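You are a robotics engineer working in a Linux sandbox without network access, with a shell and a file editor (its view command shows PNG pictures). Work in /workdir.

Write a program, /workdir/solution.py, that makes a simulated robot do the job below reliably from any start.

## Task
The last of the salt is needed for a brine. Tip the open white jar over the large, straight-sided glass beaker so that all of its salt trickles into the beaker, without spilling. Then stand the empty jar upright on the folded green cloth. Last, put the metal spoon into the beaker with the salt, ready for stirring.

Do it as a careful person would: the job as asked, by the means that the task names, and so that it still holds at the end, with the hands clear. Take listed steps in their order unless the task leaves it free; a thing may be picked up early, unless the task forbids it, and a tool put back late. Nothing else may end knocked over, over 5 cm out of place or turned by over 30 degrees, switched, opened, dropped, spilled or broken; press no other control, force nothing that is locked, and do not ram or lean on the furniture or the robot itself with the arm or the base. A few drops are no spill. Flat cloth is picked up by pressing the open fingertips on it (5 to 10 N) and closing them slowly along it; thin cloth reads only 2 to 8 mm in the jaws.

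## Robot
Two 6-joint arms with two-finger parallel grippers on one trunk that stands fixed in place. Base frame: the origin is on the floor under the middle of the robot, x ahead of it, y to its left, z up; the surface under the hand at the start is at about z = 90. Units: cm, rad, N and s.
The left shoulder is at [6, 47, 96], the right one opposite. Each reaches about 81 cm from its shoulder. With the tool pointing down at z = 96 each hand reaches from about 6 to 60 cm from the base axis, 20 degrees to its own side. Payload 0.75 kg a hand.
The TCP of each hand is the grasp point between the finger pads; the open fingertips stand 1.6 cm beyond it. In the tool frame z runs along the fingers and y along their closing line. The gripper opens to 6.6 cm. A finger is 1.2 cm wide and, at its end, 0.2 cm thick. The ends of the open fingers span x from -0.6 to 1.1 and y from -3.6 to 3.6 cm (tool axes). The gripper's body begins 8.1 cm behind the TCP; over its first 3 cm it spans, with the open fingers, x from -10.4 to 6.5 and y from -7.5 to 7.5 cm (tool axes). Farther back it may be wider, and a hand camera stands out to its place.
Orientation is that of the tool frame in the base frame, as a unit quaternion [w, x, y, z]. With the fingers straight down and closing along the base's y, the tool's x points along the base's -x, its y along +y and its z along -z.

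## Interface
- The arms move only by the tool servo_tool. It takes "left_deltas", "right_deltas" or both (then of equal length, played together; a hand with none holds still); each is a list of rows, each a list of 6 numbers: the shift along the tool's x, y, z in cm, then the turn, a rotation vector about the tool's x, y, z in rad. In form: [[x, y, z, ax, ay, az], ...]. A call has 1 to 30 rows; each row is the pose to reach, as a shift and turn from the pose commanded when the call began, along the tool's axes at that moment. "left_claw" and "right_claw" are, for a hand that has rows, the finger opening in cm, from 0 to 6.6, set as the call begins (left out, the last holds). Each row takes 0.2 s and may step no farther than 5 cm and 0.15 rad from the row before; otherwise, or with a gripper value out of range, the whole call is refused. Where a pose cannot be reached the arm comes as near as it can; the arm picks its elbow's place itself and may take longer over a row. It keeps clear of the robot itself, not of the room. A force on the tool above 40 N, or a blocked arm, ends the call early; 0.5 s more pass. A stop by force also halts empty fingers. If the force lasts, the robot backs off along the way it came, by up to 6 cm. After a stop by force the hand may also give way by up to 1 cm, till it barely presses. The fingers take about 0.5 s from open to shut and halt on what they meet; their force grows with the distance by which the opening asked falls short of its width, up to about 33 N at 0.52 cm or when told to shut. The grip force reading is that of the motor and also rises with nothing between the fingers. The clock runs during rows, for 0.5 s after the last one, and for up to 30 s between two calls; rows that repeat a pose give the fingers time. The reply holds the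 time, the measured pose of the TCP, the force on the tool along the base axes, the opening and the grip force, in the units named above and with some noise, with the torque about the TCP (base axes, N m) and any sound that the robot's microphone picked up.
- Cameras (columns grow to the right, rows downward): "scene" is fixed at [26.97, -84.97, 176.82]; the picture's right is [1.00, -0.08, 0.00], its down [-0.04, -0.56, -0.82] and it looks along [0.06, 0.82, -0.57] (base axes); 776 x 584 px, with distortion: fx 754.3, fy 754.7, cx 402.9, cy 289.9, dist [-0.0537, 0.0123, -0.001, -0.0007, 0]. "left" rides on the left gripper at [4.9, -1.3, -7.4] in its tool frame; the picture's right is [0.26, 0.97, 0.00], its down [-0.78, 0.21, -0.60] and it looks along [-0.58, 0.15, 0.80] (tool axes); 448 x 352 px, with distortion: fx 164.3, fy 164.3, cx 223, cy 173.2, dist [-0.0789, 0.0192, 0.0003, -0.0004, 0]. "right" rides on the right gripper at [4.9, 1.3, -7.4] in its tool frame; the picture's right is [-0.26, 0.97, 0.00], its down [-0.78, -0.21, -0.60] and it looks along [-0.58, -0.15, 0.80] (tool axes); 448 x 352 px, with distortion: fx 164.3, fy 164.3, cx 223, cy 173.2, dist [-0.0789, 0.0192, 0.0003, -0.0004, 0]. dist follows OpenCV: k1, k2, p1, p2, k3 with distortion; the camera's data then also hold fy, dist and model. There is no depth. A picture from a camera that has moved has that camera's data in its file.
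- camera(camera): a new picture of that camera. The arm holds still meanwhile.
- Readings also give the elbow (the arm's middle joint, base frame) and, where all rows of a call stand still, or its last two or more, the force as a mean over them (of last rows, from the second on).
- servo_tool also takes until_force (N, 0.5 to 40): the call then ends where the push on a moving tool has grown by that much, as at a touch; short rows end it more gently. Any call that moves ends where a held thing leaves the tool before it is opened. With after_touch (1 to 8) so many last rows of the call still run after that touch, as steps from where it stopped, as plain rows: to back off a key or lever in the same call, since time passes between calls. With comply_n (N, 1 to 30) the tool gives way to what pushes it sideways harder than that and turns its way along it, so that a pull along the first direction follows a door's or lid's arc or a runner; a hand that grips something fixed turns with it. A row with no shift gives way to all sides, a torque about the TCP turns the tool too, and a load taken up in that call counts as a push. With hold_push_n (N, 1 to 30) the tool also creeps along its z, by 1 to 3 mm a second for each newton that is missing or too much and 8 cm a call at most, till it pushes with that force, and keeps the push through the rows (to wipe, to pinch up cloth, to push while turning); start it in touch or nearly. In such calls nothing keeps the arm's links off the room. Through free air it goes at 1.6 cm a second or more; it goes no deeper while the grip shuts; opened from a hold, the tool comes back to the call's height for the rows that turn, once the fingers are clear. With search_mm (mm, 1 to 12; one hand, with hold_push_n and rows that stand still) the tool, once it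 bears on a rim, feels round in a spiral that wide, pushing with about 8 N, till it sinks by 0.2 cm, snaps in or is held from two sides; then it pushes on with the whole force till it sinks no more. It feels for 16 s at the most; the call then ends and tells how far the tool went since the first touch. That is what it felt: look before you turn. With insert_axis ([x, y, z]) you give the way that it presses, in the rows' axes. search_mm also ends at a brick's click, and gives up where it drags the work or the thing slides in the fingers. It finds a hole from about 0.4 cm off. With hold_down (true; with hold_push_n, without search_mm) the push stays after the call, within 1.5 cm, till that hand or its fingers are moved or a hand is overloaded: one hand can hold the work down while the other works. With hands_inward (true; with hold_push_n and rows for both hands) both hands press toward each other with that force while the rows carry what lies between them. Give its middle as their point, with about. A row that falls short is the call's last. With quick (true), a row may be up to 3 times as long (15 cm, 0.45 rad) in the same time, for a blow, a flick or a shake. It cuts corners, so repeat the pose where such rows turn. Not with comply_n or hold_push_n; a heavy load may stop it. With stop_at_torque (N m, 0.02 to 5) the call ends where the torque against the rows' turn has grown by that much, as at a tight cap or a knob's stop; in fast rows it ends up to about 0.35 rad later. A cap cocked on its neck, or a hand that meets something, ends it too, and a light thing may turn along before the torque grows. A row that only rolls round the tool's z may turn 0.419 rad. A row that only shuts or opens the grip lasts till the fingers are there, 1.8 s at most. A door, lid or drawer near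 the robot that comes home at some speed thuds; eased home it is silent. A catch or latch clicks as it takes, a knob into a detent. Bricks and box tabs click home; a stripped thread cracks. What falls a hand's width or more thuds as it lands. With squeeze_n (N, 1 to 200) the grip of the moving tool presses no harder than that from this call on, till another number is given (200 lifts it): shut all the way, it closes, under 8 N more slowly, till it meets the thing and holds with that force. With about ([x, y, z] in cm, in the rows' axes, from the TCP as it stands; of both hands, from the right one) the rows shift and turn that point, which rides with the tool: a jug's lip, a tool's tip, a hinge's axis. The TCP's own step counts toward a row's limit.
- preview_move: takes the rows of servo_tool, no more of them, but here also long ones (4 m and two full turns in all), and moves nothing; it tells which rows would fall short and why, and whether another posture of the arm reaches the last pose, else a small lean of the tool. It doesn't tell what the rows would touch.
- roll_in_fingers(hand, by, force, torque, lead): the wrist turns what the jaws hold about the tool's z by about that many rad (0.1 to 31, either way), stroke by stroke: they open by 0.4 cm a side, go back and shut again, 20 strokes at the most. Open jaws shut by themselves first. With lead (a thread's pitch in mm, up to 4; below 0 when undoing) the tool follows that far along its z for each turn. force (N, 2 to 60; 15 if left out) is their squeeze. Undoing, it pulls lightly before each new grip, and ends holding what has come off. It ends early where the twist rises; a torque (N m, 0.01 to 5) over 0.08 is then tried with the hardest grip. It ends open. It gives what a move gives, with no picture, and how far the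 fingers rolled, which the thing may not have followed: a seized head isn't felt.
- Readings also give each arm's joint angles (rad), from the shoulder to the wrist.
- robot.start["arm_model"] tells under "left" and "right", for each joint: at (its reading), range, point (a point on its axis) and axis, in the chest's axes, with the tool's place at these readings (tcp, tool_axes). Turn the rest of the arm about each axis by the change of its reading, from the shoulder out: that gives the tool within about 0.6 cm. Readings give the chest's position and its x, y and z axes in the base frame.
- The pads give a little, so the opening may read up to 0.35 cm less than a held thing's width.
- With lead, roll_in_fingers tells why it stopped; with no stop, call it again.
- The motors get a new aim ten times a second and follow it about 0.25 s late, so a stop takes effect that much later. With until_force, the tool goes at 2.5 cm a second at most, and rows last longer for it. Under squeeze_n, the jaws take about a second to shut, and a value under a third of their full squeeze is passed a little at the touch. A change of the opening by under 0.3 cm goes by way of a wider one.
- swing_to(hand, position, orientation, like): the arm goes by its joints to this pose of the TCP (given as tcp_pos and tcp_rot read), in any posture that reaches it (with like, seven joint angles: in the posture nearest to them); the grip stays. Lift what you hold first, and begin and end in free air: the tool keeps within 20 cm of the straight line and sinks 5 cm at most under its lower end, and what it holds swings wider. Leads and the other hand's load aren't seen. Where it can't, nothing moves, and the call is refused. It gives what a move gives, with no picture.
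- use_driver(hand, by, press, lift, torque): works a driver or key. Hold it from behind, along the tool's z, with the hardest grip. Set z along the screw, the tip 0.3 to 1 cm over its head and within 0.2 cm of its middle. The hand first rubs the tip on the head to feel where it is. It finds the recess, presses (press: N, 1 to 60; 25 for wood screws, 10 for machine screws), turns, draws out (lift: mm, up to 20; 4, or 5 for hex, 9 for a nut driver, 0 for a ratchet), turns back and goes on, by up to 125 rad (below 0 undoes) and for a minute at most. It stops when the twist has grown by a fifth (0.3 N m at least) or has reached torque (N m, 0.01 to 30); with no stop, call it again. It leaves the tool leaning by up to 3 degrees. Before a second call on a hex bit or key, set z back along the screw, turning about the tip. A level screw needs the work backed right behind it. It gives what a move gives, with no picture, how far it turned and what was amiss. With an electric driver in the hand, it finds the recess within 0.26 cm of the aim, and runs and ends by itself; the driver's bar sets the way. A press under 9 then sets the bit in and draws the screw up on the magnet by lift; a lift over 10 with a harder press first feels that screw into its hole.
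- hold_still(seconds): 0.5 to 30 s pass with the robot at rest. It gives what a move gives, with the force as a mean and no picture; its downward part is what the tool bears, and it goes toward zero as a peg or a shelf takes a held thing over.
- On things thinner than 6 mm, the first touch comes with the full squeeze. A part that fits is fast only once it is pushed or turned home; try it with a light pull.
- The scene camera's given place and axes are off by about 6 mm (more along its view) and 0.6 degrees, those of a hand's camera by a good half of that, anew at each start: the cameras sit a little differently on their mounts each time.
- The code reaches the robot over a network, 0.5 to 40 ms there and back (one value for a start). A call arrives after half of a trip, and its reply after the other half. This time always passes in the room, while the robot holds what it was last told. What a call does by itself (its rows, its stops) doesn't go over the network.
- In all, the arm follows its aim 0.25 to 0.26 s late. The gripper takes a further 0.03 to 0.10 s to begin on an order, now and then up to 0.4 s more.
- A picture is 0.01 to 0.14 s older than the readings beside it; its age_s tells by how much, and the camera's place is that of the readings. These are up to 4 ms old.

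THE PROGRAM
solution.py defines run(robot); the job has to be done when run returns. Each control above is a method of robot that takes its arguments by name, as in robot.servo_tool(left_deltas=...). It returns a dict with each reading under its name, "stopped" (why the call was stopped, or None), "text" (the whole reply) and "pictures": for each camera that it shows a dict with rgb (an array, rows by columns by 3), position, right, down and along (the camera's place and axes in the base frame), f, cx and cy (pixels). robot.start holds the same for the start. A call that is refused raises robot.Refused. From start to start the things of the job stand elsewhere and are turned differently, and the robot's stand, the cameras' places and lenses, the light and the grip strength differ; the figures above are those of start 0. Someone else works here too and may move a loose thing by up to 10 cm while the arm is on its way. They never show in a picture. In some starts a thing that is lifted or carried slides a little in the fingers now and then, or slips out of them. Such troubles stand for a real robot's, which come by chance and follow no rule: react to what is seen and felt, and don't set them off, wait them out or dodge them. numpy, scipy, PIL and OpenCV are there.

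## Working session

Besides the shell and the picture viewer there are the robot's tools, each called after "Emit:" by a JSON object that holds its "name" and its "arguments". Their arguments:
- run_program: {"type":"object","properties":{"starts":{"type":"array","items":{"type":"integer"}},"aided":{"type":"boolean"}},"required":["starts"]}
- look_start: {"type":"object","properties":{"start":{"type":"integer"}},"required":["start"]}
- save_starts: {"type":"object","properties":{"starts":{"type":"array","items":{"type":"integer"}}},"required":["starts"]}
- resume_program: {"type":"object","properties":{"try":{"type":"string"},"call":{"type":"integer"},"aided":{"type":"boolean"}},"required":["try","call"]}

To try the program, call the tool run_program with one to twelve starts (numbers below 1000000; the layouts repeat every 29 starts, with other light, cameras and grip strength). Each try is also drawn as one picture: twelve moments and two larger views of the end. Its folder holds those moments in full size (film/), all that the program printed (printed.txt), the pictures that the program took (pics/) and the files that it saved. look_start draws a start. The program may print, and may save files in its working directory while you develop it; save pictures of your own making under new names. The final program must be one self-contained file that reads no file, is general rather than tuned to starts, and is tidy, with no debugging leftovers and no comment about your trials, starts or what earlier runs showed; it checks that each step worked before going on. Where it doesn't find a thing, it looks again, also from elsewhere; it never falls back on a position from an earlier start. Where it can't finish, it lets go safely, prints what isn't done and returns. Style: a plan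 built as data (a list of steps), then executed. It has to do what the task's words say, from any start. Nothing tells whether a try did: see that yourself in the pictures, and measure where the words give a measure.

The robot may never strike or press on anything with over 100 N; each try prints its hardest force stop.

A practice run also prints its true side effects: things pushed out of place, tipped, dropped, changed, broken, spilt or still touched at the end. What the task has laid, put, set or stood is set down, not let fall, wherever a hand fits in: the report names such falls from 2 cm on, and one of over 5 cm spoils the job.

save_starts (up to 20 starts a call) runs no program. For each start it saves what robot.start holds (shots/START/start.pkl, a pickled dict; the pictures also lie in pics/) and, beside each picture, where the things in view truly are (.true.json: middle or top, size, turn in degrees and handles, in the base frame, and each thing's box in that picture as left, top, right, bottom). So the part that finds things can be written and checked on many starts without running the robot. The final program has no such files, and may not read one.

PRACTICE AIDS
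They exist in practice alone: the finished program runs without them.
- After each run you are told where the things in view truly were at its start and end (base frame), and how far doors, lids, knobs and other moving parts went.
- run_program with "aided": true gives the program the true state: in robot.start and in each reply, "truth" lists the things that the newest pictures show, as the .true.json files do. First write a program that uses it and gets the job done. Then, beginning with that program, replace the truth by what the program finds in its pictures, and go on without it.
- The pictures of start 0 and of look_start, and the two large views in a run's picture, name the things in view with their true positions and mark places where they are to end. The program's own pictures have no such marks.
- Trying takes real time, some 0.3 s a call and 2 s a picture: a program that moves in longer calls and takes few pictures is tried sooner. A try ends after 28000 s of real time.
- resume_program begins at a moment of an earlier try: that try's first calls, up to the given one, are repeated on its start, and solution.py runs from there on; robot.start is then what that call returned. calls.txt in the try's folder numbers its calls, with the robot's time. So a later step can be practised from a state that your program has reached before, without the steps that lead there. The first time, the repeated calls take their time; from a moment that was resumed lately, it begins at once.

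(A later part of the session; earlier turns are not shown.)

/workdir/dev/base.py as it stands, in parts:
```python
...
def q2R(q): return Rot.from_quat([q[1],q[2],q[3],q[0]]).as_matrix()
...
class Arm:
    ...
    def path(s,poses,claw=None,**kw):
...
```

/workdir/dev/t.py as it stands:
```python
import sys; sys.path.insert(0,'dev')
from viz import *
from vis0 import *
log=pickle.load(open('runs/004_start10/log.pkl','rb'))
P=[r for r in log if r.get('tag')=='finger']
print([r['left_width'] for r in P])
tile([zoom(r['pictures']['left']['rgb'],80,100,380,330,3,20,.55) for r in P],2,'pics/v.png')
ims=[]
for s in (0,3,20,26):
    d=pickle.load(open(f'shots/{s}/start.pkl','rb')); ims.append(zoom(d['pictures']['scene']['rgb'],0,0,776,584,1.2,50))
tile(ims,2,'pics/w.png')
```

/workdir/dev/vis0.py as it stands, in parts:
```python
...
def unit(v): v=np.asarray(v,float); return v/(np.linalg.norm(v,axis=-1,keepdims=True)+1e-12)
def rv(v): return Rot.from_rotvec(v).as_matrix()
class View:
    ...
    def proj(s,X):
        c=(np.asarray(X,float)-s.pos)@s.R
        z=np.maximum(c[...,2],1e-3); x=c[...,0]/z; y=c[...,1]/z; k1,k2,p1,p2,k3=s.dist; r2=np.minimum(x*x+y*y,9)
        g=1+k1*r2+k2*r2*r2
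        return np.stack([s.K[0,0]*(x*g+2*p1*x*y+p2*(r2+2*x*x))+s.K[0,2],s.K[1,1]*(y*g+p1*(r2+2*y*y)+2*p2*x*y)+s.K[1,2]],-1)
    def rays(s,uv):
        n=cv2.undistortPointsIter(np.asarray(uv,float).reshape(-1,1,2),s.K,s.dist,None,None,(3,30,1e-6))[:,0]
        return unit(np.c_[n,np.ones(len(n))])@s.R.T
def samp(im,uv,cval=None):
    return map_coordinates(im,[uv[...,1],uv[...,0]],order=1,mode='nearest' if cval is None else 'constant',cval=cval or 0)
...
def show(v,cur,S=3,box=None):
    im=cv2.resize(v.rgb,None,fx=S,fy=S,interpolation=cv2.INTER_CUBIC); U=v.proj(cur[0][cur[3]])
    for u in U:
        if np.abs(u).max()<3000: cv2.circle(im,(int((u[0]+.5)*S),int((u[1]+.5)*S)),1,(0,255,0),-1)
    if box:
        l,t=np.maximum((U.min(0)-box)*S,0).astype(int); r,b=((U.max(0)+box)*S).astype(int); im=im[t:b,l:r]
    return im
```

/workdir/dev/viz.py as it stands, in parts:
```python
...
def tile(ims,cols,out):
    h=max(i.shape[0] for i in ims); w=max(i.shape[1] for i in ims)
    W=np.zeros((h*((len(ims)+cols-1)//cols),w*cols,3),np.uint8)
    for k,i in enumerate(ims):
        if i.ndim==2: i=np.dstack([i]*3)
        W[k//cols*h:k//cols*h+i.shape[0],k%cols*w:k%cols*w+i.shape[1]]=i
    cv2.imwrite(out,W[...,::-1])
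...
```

View /workdir/pics/v.png

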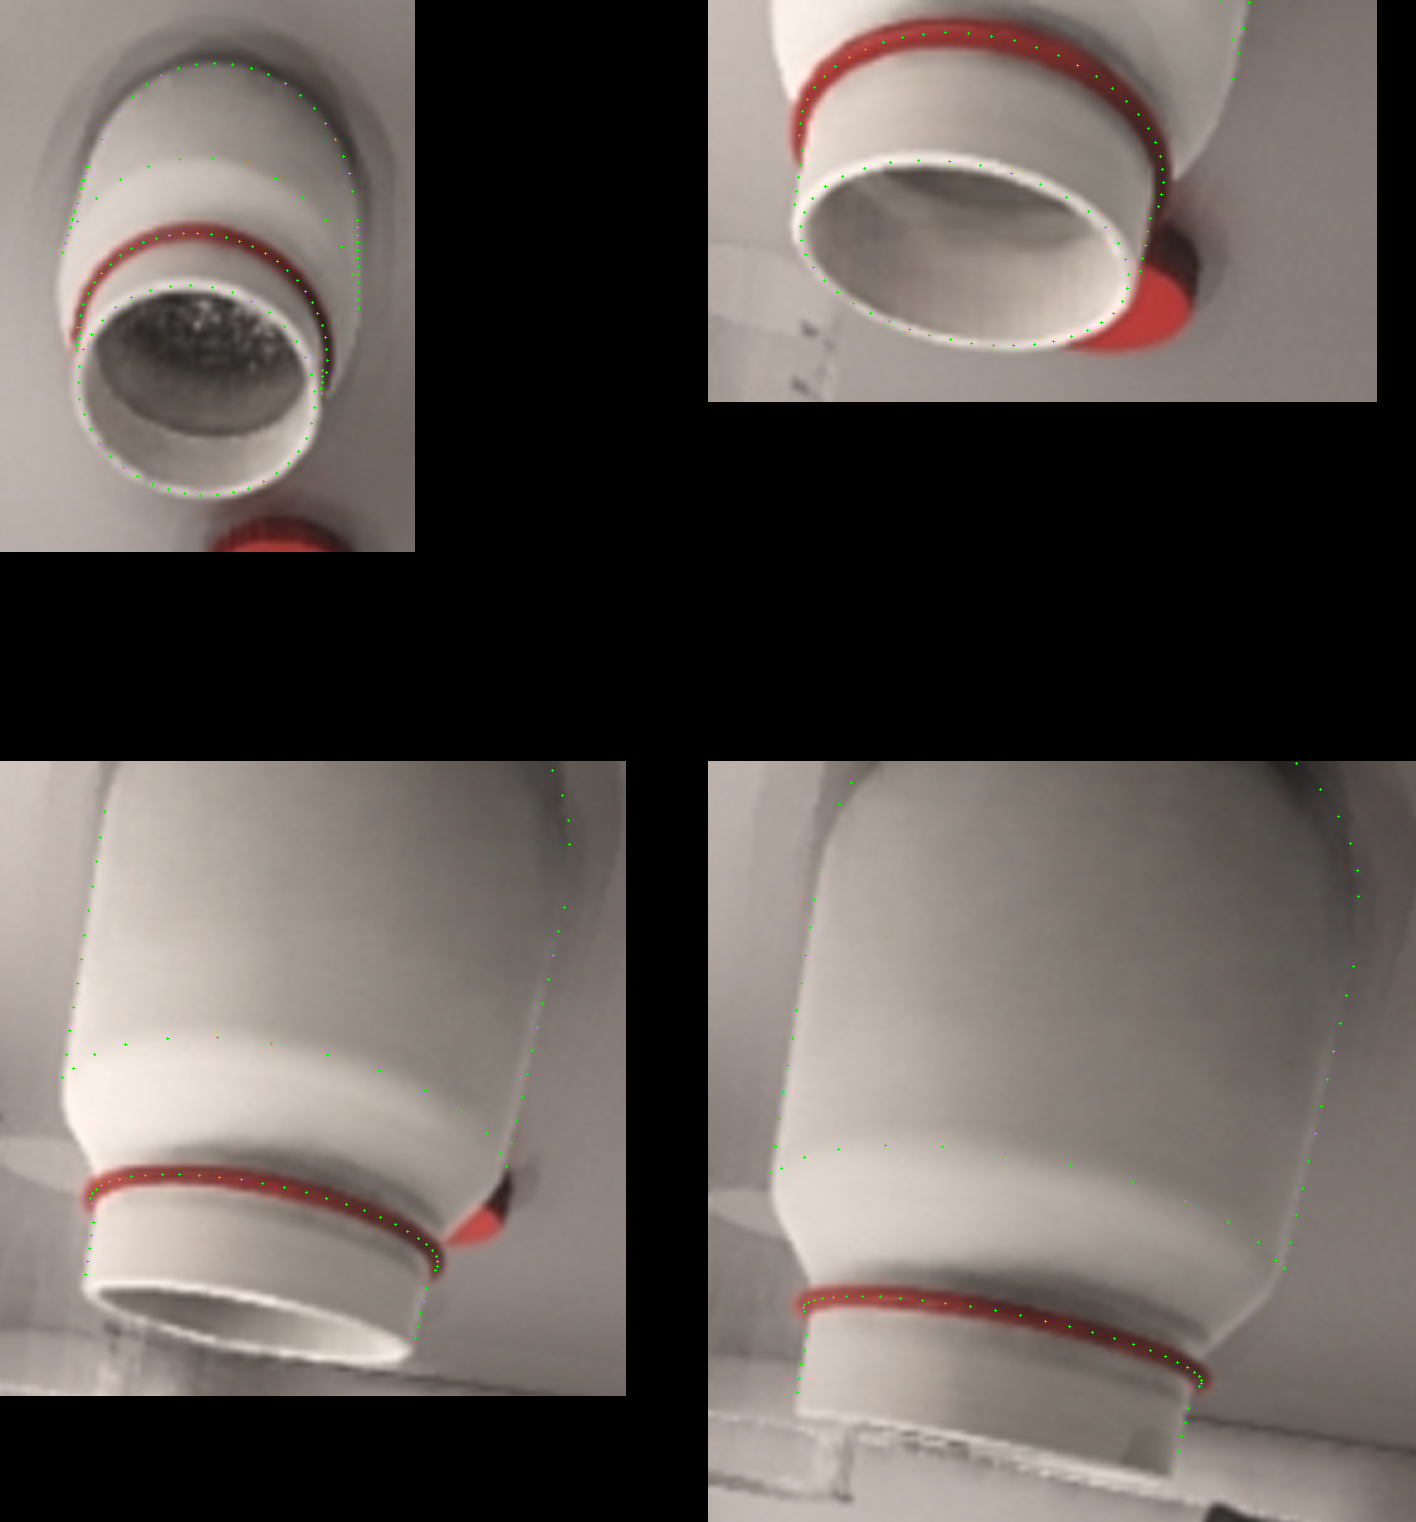

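View /workdir/pics/w.png

```text
The path /workdir/pics/w.png does not exist. Please provide a valid path.
```

```bash
cd /workdir; sed -i "/left_width/d" dev/t.py; python3 dev/t.py && head -5 runs/004_start10/printed.txt
```

```text
t 1.6 cmd [ 30.05  46.99 115.75] err [0.   0.01 0.  ] [0. 0. 0.] F [-1.6, -2.4, -1.6] w 4.02 0.1 q [0.002, -0.335, 0.0, 1.587, -0.002, 1.901, 0.002] None
t 3.1 cmd [ 30.05  46.99 115.75] err [0.   0.02 0.  ] [0. 0. 0.] F [-0.9, -1.3, -1.7] w 1.99 0.1 q [0.002, -0.335, 0.0, 1.587, -0.002, 1.901, 0.002] None
t 4.7 cmd [ 30.05  46.99 115.75] err [0.   0.02 0.01] [0. 0. 0.] F [-3.9, -1.5, -5.4] w 0.0 25.4 q [0.002, -0.335, 0.0, 1.585, -0.002, 1.901, 0.002] None
t 6.5 cmd [ 30.05  46.99 115.75] err [0.   0.01 0.02] [ 0.1  0.  -0. ] F [-3.5, -2.0, -4.5] w 6.57 0.0 q [0.003, -0.335, 0.0, 1.585, -0.003, 1.901, 0.003] None
t 10.4 cmd [ 38.97   9.96 113.98] err [-0.3   0.71 -0.16] [0.7 0.2 1.4] F [-5.8, 8.0, -3.9] w 6.57 0.1 q [0.841, 0.675, 0.0, 0.25, -0.01, 2.142, 0.016] None
```

View /workdir/pics/v.png

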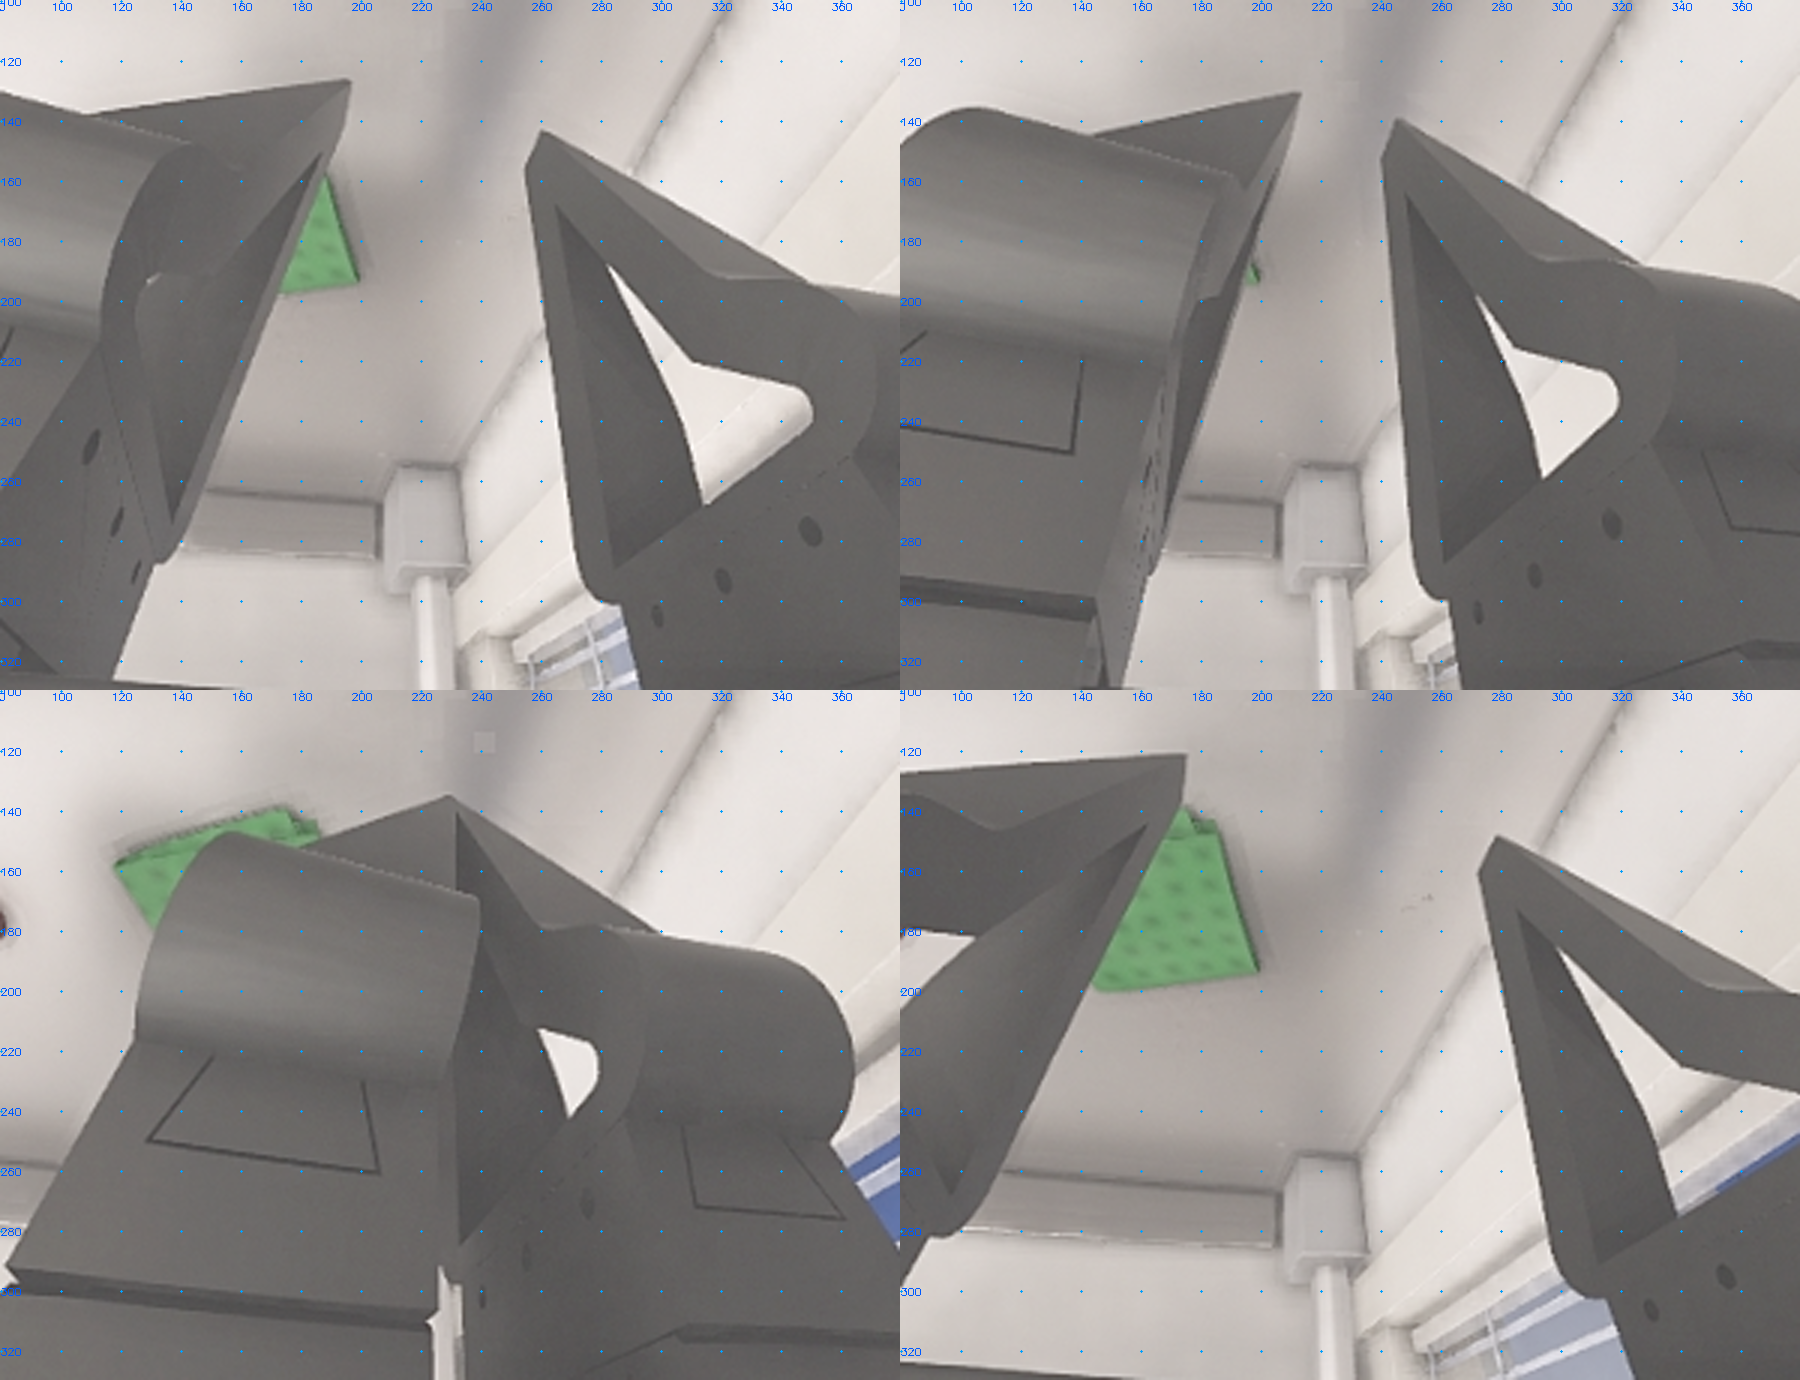

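View /workdir/pics/w.png

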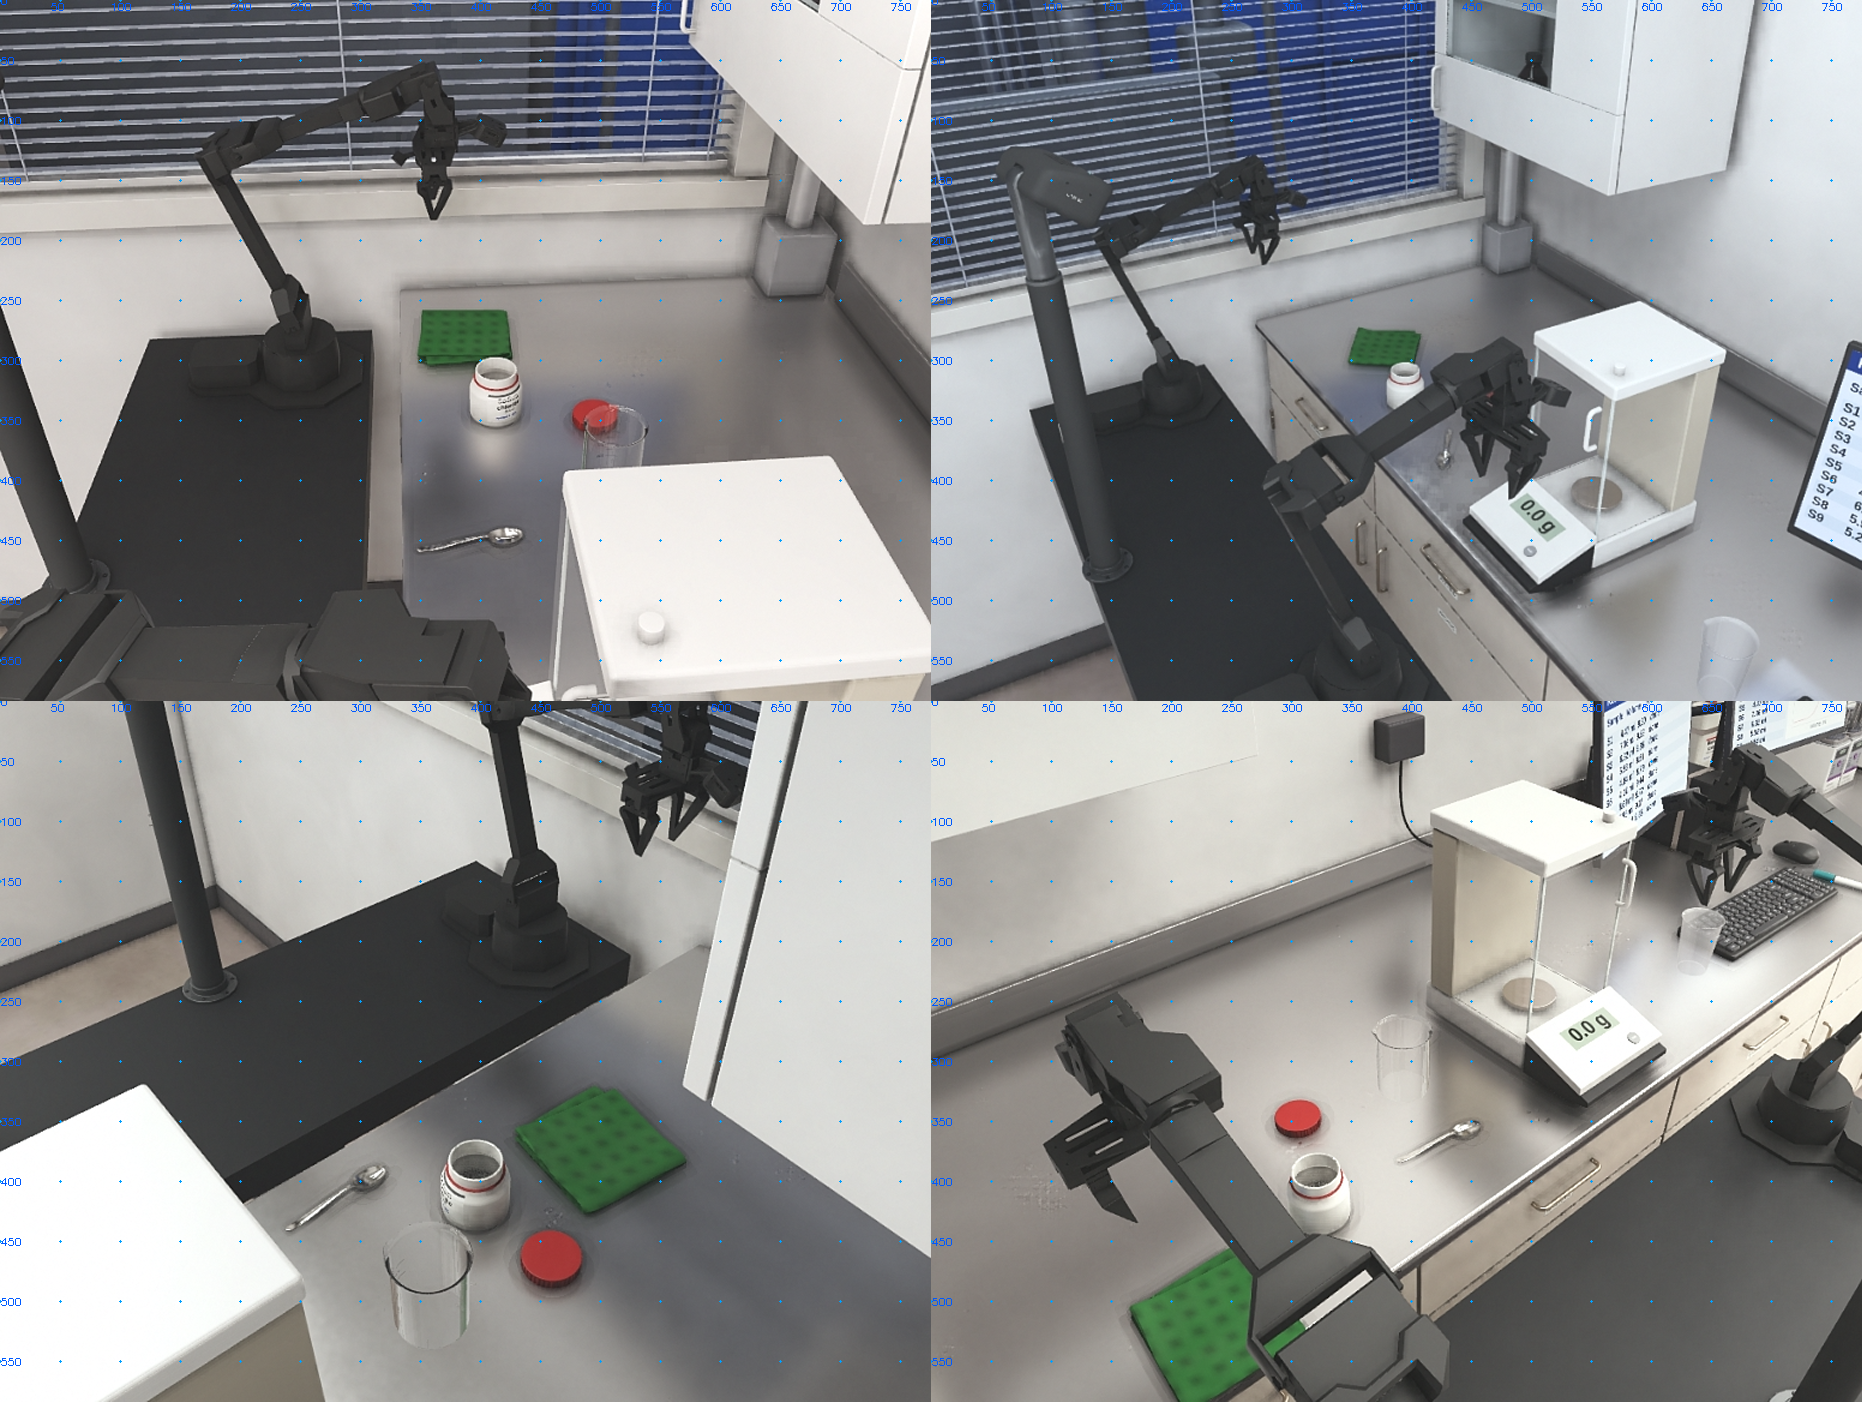

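```bash
cd /workdir; cat > dev/t.py <<'E'
import sys; sys.path.insert(0,'dev')
from viz import *
from vis0 import *
from base import q2R
np.set_printoptions(suppress=True,precision=2)
def onplane(v,uv,ax,val):
    r=v.rays(uv)[0]; return v.pos+r*(val-v.pos[ax])/r[ax]
S={s:pickle.load(open(f'shots/{s}/start.pkl','rb')) for s in range(40)}
v=View(S[0]['pictures']['scene'])
print('table corner',onplane(v,(334,243),2,90),onplane(v,(620,231),2,90),onplane(v,(334,480),2,90),'back',onplane(v,(700,248),2,90))
print('bal top',onplane(v,(470,393),2,127),onplane(v,(692,381),2,127),onplane(v,(509,568),2,127))
print('sill',onplane(v,(400,178),1,62),onplane(v,(400,160),1,62))
print('stand',onplane(v,(310,275),2,84),onplane(v,(125,283),2,84))
v=View(S[3]['pictures']['scene'])
print('3: corner',onplane(v,(271,270),2,90),'back',onplane(v,(502,230),2,90))
xb=onplane(v,(502,230),2,90)[0]+2
c=onplane(v,(663,139),0,xb); print('cab',c,onplane(v,(570,161),2,c[2]),onplane(v,(421,112),2,c[2]))
for z in (126,127): print('bal',[onplane(v,u,2,z) for u in [(503,277),(591,251),(661,292),(569,325)]])
print('bal base',[onplane(v,u,2,90) for u in [(551,472),(635,437),(504,492),(444,434)]])
print('disp',onplane(v,(550,452),1,-50),onplane(v,(506,486),1,-50),onplane(v,(569,333),1,-50.2),onplane(v,(569,325),1,-50.2))
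# fingers
log=pickle.load(open('runs/004_start10/log.pkl','rb'))
P=[r for r in log if r.get('tag')=='finger']
st=log[0]; p=np.array(st['left_tcp_pos']); R=q2R(st['left_tcp_rot'])
for k,w,pts in [(3,6.57,[(279,148),(272.3,161),(297,290),(305,301),(343,198),(286,173),(313,291),(174.7,121),(174,136),(101,274),(112,146)]),(0,4.02,[(260,143),(254.5,156),(273,290),(318,192),(355,200),(371,225),(196.3,127),(194.5,141),(140,280),(143,147)]),(1,1.99,[(245,139),(240,152),(253,289),(289,187),(212.5,131)])]:
    v=View(P[k]['pictures']['left']); v.pos=R.T@(v.pos-p); v.R=R.T@v.R
    print(w,v.pos,[onplane(v,u,1,w/2*np.sign(u[0]-230)) for u in pts])
for c in ('left','right'):
    M=[]
    for s in range(40):
        st=S[s]; p=np.array(st[c+'_tcp_pos']); R=q2R(st[c+'_tcp_rot']); v=View(st['pictures'][c]); M.append(np.r_[R.T@(v.pos-p),R.T@v.R[:,2]])
    print(np.mean(M,0),np.std(M,0),np.min(M,0),np.max(M,0))
E
python3 dev/t.py
```

```text
table corner [22.71 60.91 90.  ] [88.5  61.33 90.  ] [22.58 -7.99 90.  ] back [104.16  52.6   90.  ]
bal top [ 37.7  -30.77 127.  ] [ 60.15 -30.85 127.  ] [ 37.75 -50.62 127.  ]
sill [ 37.64  62.   104.93] [ 37.65  62.   109.14]
stand [17.03 57.43 84.  ] [-23.94  57.34  84.  ]
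3: corner [33.85 67.08 90.  ] back [113.61  55.21  90.  ]
cab [115.61  -5.45 138.96] [ 83.53  -6.55 138.96] [ 74.58  45.76 138.96]
bal [array([ 50.61, -25.93, 126.  ]), array([ 74.42, -25.87, 126.  ]), array([ 73.82, -46.62, 126.  ]), array([ 49.87, -46.9 , 126.  ])]
bal [array([ 49.42, -27.41, 127.  ]), array([ 72.9 , -27.35, 127.  ]), array([ 72.31, -47.81, 127.  ]), array([ 48.7 , -48.09, 127.  ])]
bal base [array([ 50.5 , -46.56,  90.  ]), array([ 73.57, -47.37,  90.  ]), array([ 38.67, -46.28,  90.  ]), array([ 37.98, -25.24,  90.  ])]
disp [ 46.11 -50.    99.94] [ 35.86 -50.    96.04] [ 46.85 -50.2  127.05] [ 46.61 -50.2  128.78]
6.57 [ 4.81 -1.34 -7.36] [array([1.06, 3.29, 1.75]), array([0.06, 3.29, 1.76]), array([-1.46,  3.29, -5.21]), array([-1.19,  3.29, -5.64]), array([ 2.28,  3.29, -3.81]), array([ 0.63,  3.29, -0.32]), array([-0.6 ,  3.29, -5.5 ]), array([ 0.93, -3.29,  2.23]), array([-0.17, -3.29,  2.46]), array([-0.42, -3.29, -5.68]), array([ 2.65, -3.29, -4.21])]
4.02 [ 4.81 -1.33 -7.33] [array([1.05, 2.01, 1.83]), array([0.1 , 2.01, 1.81]), array([-1.04,  2.01, -5.37]), array([ 2.51,  2.01, -4.07]), array([ 3.17,  2.01, -5.  ]), array([ 3.09,  2.01, -5.58]), array([ 0.64, -2.01,  2.83]), array([-0.72, -2.01,  3.54]), array([ 0.97, -2.01, -6.11]), array([ 3.72, -2.01, -5.64])]
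1.99 [ 4.81 -1.32 -7.34] [array([1.13, 1.  , 1.65]), array([0.19, 1.  , 1.7 ]), array([-0.41,  1.  , -5.6 ]), array([ 2.6 ,  1.  , -4.25]), array([ 1.32, -0.99,  1.17])]
[ 4.85 -1.28 -7.32 -0.58  0.15  0.8 ] [0.04 0.05 0.03 0.   0.   0.  ] [ 4.77 -1.38 -7.36 -0.58  0.15  0.8 ] [ 4.94 -1.2  -7.17 -0.57  0.15  0.8 ]
[ 4.86  1.27 -7.3  -0.58 -0.15  0.8 ] [0.06 0.05 0.02 0.   0.   0.  ] [ 4.75  1.19 -7.33 -0.58 -0.15  0.8 ] [ 4.96  1.34 -7.22 -0.57 -0.15  0.8 ]
```

```bash
cd /workdir; cat > dev/t.py <<'E'
import sys; sys.path.insert(0,'dev')
from viz import *
from vis0 import *
from base import q2R
from scipy.optimize import least_squares
np.set_printoptions(suppress=True,precision=2,linewidth=200)
V=[]
def add(pic,st,c,w,k):
    p=np.array(st[c+'_tcp_pos']); R=q2R(st[c+'_tcp_rot']); v=View(pic); v.pos0=np.array([4.85,-1.275 if c=='left' else 1.275,-7.31]); v.R0=R.T@v.R; v.w=w; v.k=k; V.append(v)
k=0
for s in range(40):
    st=pickle.load(open(f'shots/{s}/start.pkl','rb'))
    for c in('left','right'): add(st['pictures'][c],st,c,6.57,k); k+=1
def segs(F,w):
    xa,za,xb,zb,xc,yc,xd0,yd0,xd1,yd1=F; out=[]
    for sg in(1,-1):
        m=lambda x,y,z:np.array([x,sg*(w/2+y),z])
        L=[(m(xd1,yd1,-2.5),m(xd0,yd0,1.5),10),(m(xa,0,za),m(xb,0,zb),5),(m(xb,0,zb),m(xc,yc,-5),14)]
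        for a,b,n in L:
            t=np.linspace(.2,.8,n) if n==5 else np.linspace(.05,.95,n)
            out.append((a+t[:,None]*(b-a),np.tile(sg*unit(b-a),(n,1))))
    return [np.concatenate(z) for z in zip(*out)]
F=np.array([.9,1.6,-.2,1.6,-1.4,0,.9,.2,2.,.8]); C=np.zeros((k,6))
def setv(v,c): v.pos=v.pos0+c[:3]; v.R=rv(c[3:])@v.R0
def measure(v,c,F,reach):
    setv(v,c); X,T=segs(F,v.w); uv=v.proj(X); t=unit(v.proj(X+.01*T)-uv); n=np.c_[-t[:,1],t[:,0]]
    off=np.arange(-reach,reach+.01,.25); P=uv[:,None]+off[None,:,None]*n[:,None]
    g=np.exp(v.grey); a=samp(g,P+n[:,None]); b=samp(g,P-n[:,None]); r=(a-b)*(samp(g,P-3*n[:,None])<85)
    i=r.argmax(1); return uv+off[i][:,None]*n,n,r.max(1)>12
def res(v,c,F,m):
    setv(v,c); return np.r_[((v.proj(segs(F,v.w)[0])-m[0])*m[1]).sum(1)*m[2]/.5,c[:3]/.3,c[3:]/.006]
for reach in (25,14,8,4,3,2):
    M=[measure(v,C[v.k],F,reach) for v in V]
    for it in range(3):
        H=np.eye(10)*1e-3; g=np.zeros(10)
        for v,m in zip(V,M):
            C[v.k]=least_squares(lambda c:res(v,c,F,m),C[v.k],loss='soft_l1',f_scale=2,max_nfev=8).x
            c=C[v.k]; r=res(v,c,F,m); W=1/np.sqrt(1+(r/2)**2)
            Jc=np.stack([(res(v,c+e*1e-5,F,m)-r)/1e-5 for e in np.eye(6)],1)*W[:,None]; Jf=np.stack([(res(v,c,F+e*1e-5,m)-r)/1e-5 for e in np.eye(10)],1)*W[:,None]
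            Jf=Jf-Jc@np.linalg.lstsq(Jc,Jf,rcond=None)[0]; H+=Jf.T@Jf; g+=Jf.T@(r*W)
        F=F-np.linalg.solve(H,g)
    print(reach,F,np.median([np.abs(res(v,C[v.k],F,m)).mean()*.5 for v,m in zip(V,M)]))
print(C[0::2].mean(0),C[1::2].mean(0),C.std(0)*[1,1,1,57,57,57],np.abs(C).max(0),np.sqrt(np.diag(np.linalg.inv(H))))
ims=[]
for i in(0,1,52,53,18,19):
    v=V[i]; setv(v,C[i]); X,_=segs(F,v.w); ims.append(show(v,(X,0,0,np.ones(len(X),bool)),2,15))
tile(ims,3,'pics/v.png')
E
python3 dev/t.py
```

```text
25 [ 0.24  1.65 -0.14  1.59 -2.35  0.56  0.84  0.31  1.75  1.61] 0.6771714030310093
14 [-4.12  0.94 -0.12  1.66 -2.44  0.62  0.85  0.32  1.67  1.99] 0.31021740673664155
8 [-31.82  -5.56  -0.1    1.73  -2.38   0.59   0.84   0.32   1.65   2.02] 0.2599885773617818
4 [-54.61 -10.64  -0.22   1.    -2.27   0.53   0.86   0.26   1.68   1.92] 0.1673222104826378
3 [-95.65 -17.98  -0.29   0.6   -2.21   0.5    0.87   0.21   1.65   1.98] 0.17252032128228814
2 [-90.28 -17.32  -0.26   0.75  -2.24   0.52   0.86   0.25   1.67   1.93] 0.15773614404543657
[ 0.01  0.11 -0.02 -0.    0.   -0.  ] [ 0.01  0.04  0.03 -0.   -0.    0.01] [0.27 0.29 0.37 0.33 0.48 1.25] [0.68 1.01 0.9  0.02 0.05 0.09] [29.58  5.85  0.07  0.34  0.08  0.03  0.04  0.08  0.05  0.09]
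```

View /workdir/pics/v.png

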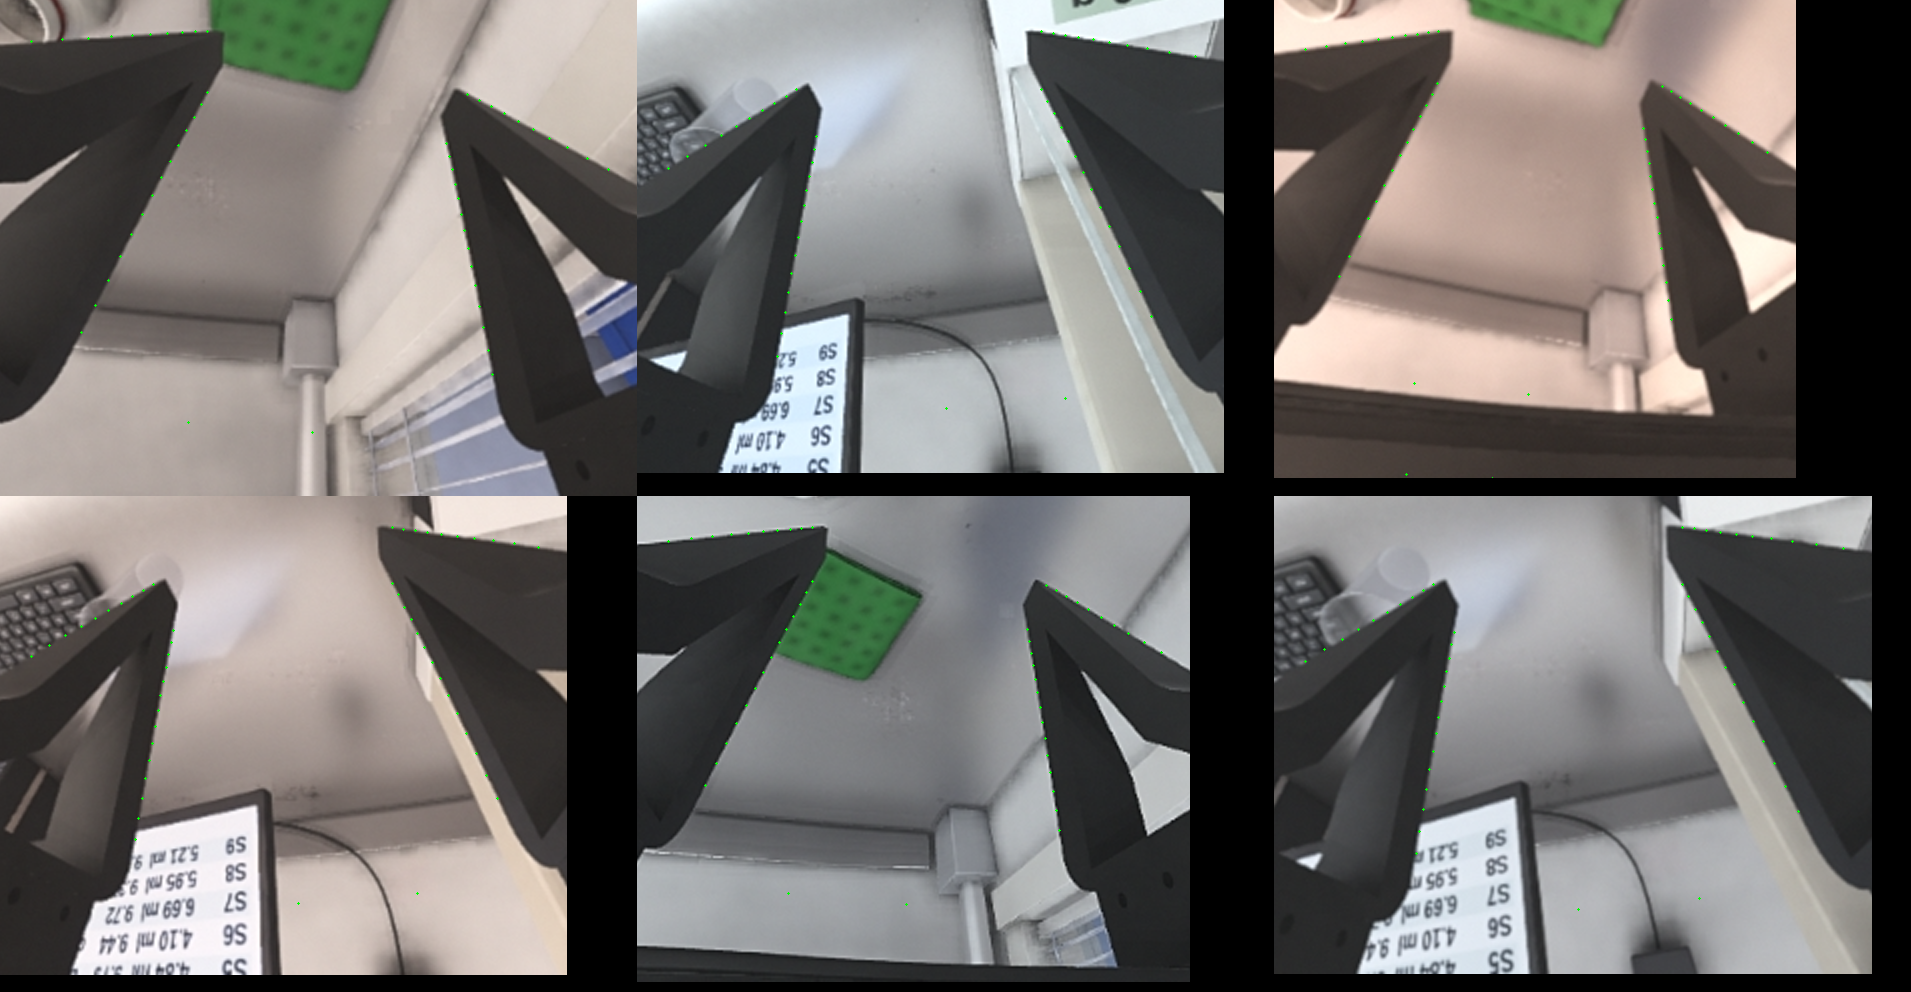

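```bash
cd /workdir; python3 - <<'E'
s=open('dev/t.py').read()
s=s.replace("xa,za,xb,zb,xc,yc,xd0,yd0,xd1,yd1=F; out=[]","yt,za,xb,zb,xc,yc,xd0,yd0,xd1,yd1=F; out=[]; xa=.85; za=zb")
s=s.replace("m(xa,0,za),m(xb,0,zb),5),(m(xb,0,zb)","m(xa,yt,za),m(xb,yt,zb),5),(m(xb,yt,zb)")
s=s.replace("F=np.array([.9,1.6,-.2,1.6,-1.4,0,.9,.2,2.,.8])","F=np.array([0,1.6,-.1,1.6,-2.2,.5,.86,.25,1.67,1.9])")
open('dev/t.py','w').write(s)
E
python3 dev/t.py; cp dev/t.py dev/fingerfit.py
```

```text
25 [ 0.02  1.6  -0.14  1.75 -2.55  0.68  0.84  0.5   1.63  2.24] 0.7444906123043163
14 [-0.2   1.6   0.2   1.1  -1.98  0.39  0.99 -0.07  1.77  1.72] 0.4224537286129625
8 [-0.31  1.6   0.33  0.79 -1.74  0.25  1.02 -0.3   1.84  1.38] 0.22483840350874726
4 [-0.33  1.6   0.37  0.73 -1.68  0.23  1.04 -0.35  1.87  1.3 ] 0.19386796833576853
3 [-0.35  1.6   0.4   0.69 -1.63  0.2   1.06 -0.39  1.9   1.24] 0.1746850958869589
2 [-0.31  1.6   0.34  0.81 -1.73  0.25  1.03 -0.28  1.87  1.34] 0.17468486263755717
[ 0.    0.19  0.02 -0.    0.   -0.  ] [ 0.01 -0.12 -0.02 -0.   -0.   -0.  ] [0.25 0.24 0.31 0.22 0.22 0.19] [0.64 0.59 0.81 0.01 0.01 0.01] [ 0.09 31.62  0.14  0.25  0.22  0.11  0.07  0.2   0.07  0.2 ]
```

```bash
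cd /workdir; python3 - <<'E'
s=open('dev/t.py').read()
s=s.replace("def segs(","""for s in (2,10,21):
    log=pickle.load(open(f'runs/004_start{s}/log.pkl','rb'))
    W=[float(l.split(' w ')[1].split()[0]) for l in open(f'runs/004_start{s}/printed.txt').read().split('\\n')[:4]]
    for r,w in zip([r for r in log if r.get('tag')=='finger'],W):
        if w>1: add(r['pictures']['left'],log[0],'left',w,2*s)
def segs(""")
a=s.index("        for v,m in zip(V,M):"); b=s.index("        F=F-np")
s=s[:a]+"""        for kk in range(k):
            G=[(v,m) for v,m in zip(V,M) if v.k==kk]
            rs=lambda c,F:np.concatenate([res(v,c,F,m)[:None if i==0 else -6] for i,(v,m) in enumerate(G)])
            C[kk]=least_squares(lambda c:rs(c,F),C[kk],loss='cauchy',f_scale=reach,max_nfev=8).x
            c=C[kk]; r=rs(c,F); W=1/np.sqrt(1+(r/reach)**2)
            Jc=np.stack([(rs(c+e*1e-5,F)-r)/1e-5 for e in np.eye(6)],1)*W[:,None]; Jf=np.stack([(rs(c,F+e*1e-5)-r)/1e-5 for e in np.eye(10)],1)*W[:,None]
            Jf=Jf-Jc@np.linalg.lstsq(Jc,Jf,rcond=None)[0]; H+=Jf.T@Jf*len(G)**2; g+=Jf.T@(r*W)*len(G)**2
"""+s[b:]
s=s.replace("for i in(0,1,52,53,18,19):","for i in(52,53,80,81,83,84):").replace("setv(v,C[i])","setv(v,C[v.k])")
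open('dev/t.py','w').write(s)
E
python3 dev/t.py; cp dev/t.py dev/fingerfit.py
```

```text
25 [-0.07  1.6   0.29  2.08 -2.56  0.77  1.26  0.67  1.89  2.78] 0.8870442899393762
14 [-0.    1.6  -0.1   1.78 -2.54  0.69  0.86  0.52  1.69  2.16] 0.615419480142335
8 [ 0.03  1.6  -0.17  1.87 -2.61  0.7   0.84  0.52  1.65  2.2 ] 0.2816716602658138
4 [ 0.02  1.6  -0.21  1.79 -2.65  0.69  0.81  0.39  1.63  2.09] 0.21808234269891377
3 [ 0.01  1.6  -0.18  1.82 -2.62  0.69  0.85  0.4   1.67  2.1 ] 0.19865092242543314
2 [-0.    1.6  -0.14  1.81 -2.63  0.69  0.87  0.4   1.69  2.11] 0.19146561489942826
[-0.    0.05  0.19 -0.   -0.   -0.  ] [ 0.    0.02  0.15  0.   -0.    0.  ] [0.28 0.21 0.34 0.24 0.19 0.22] [0.69 0.52 1.07 0.01 0.01 0.02] [ 0.   31.62  0.03  0.03  0.03  0.    0.03  0.02  0.03  0.02]
```

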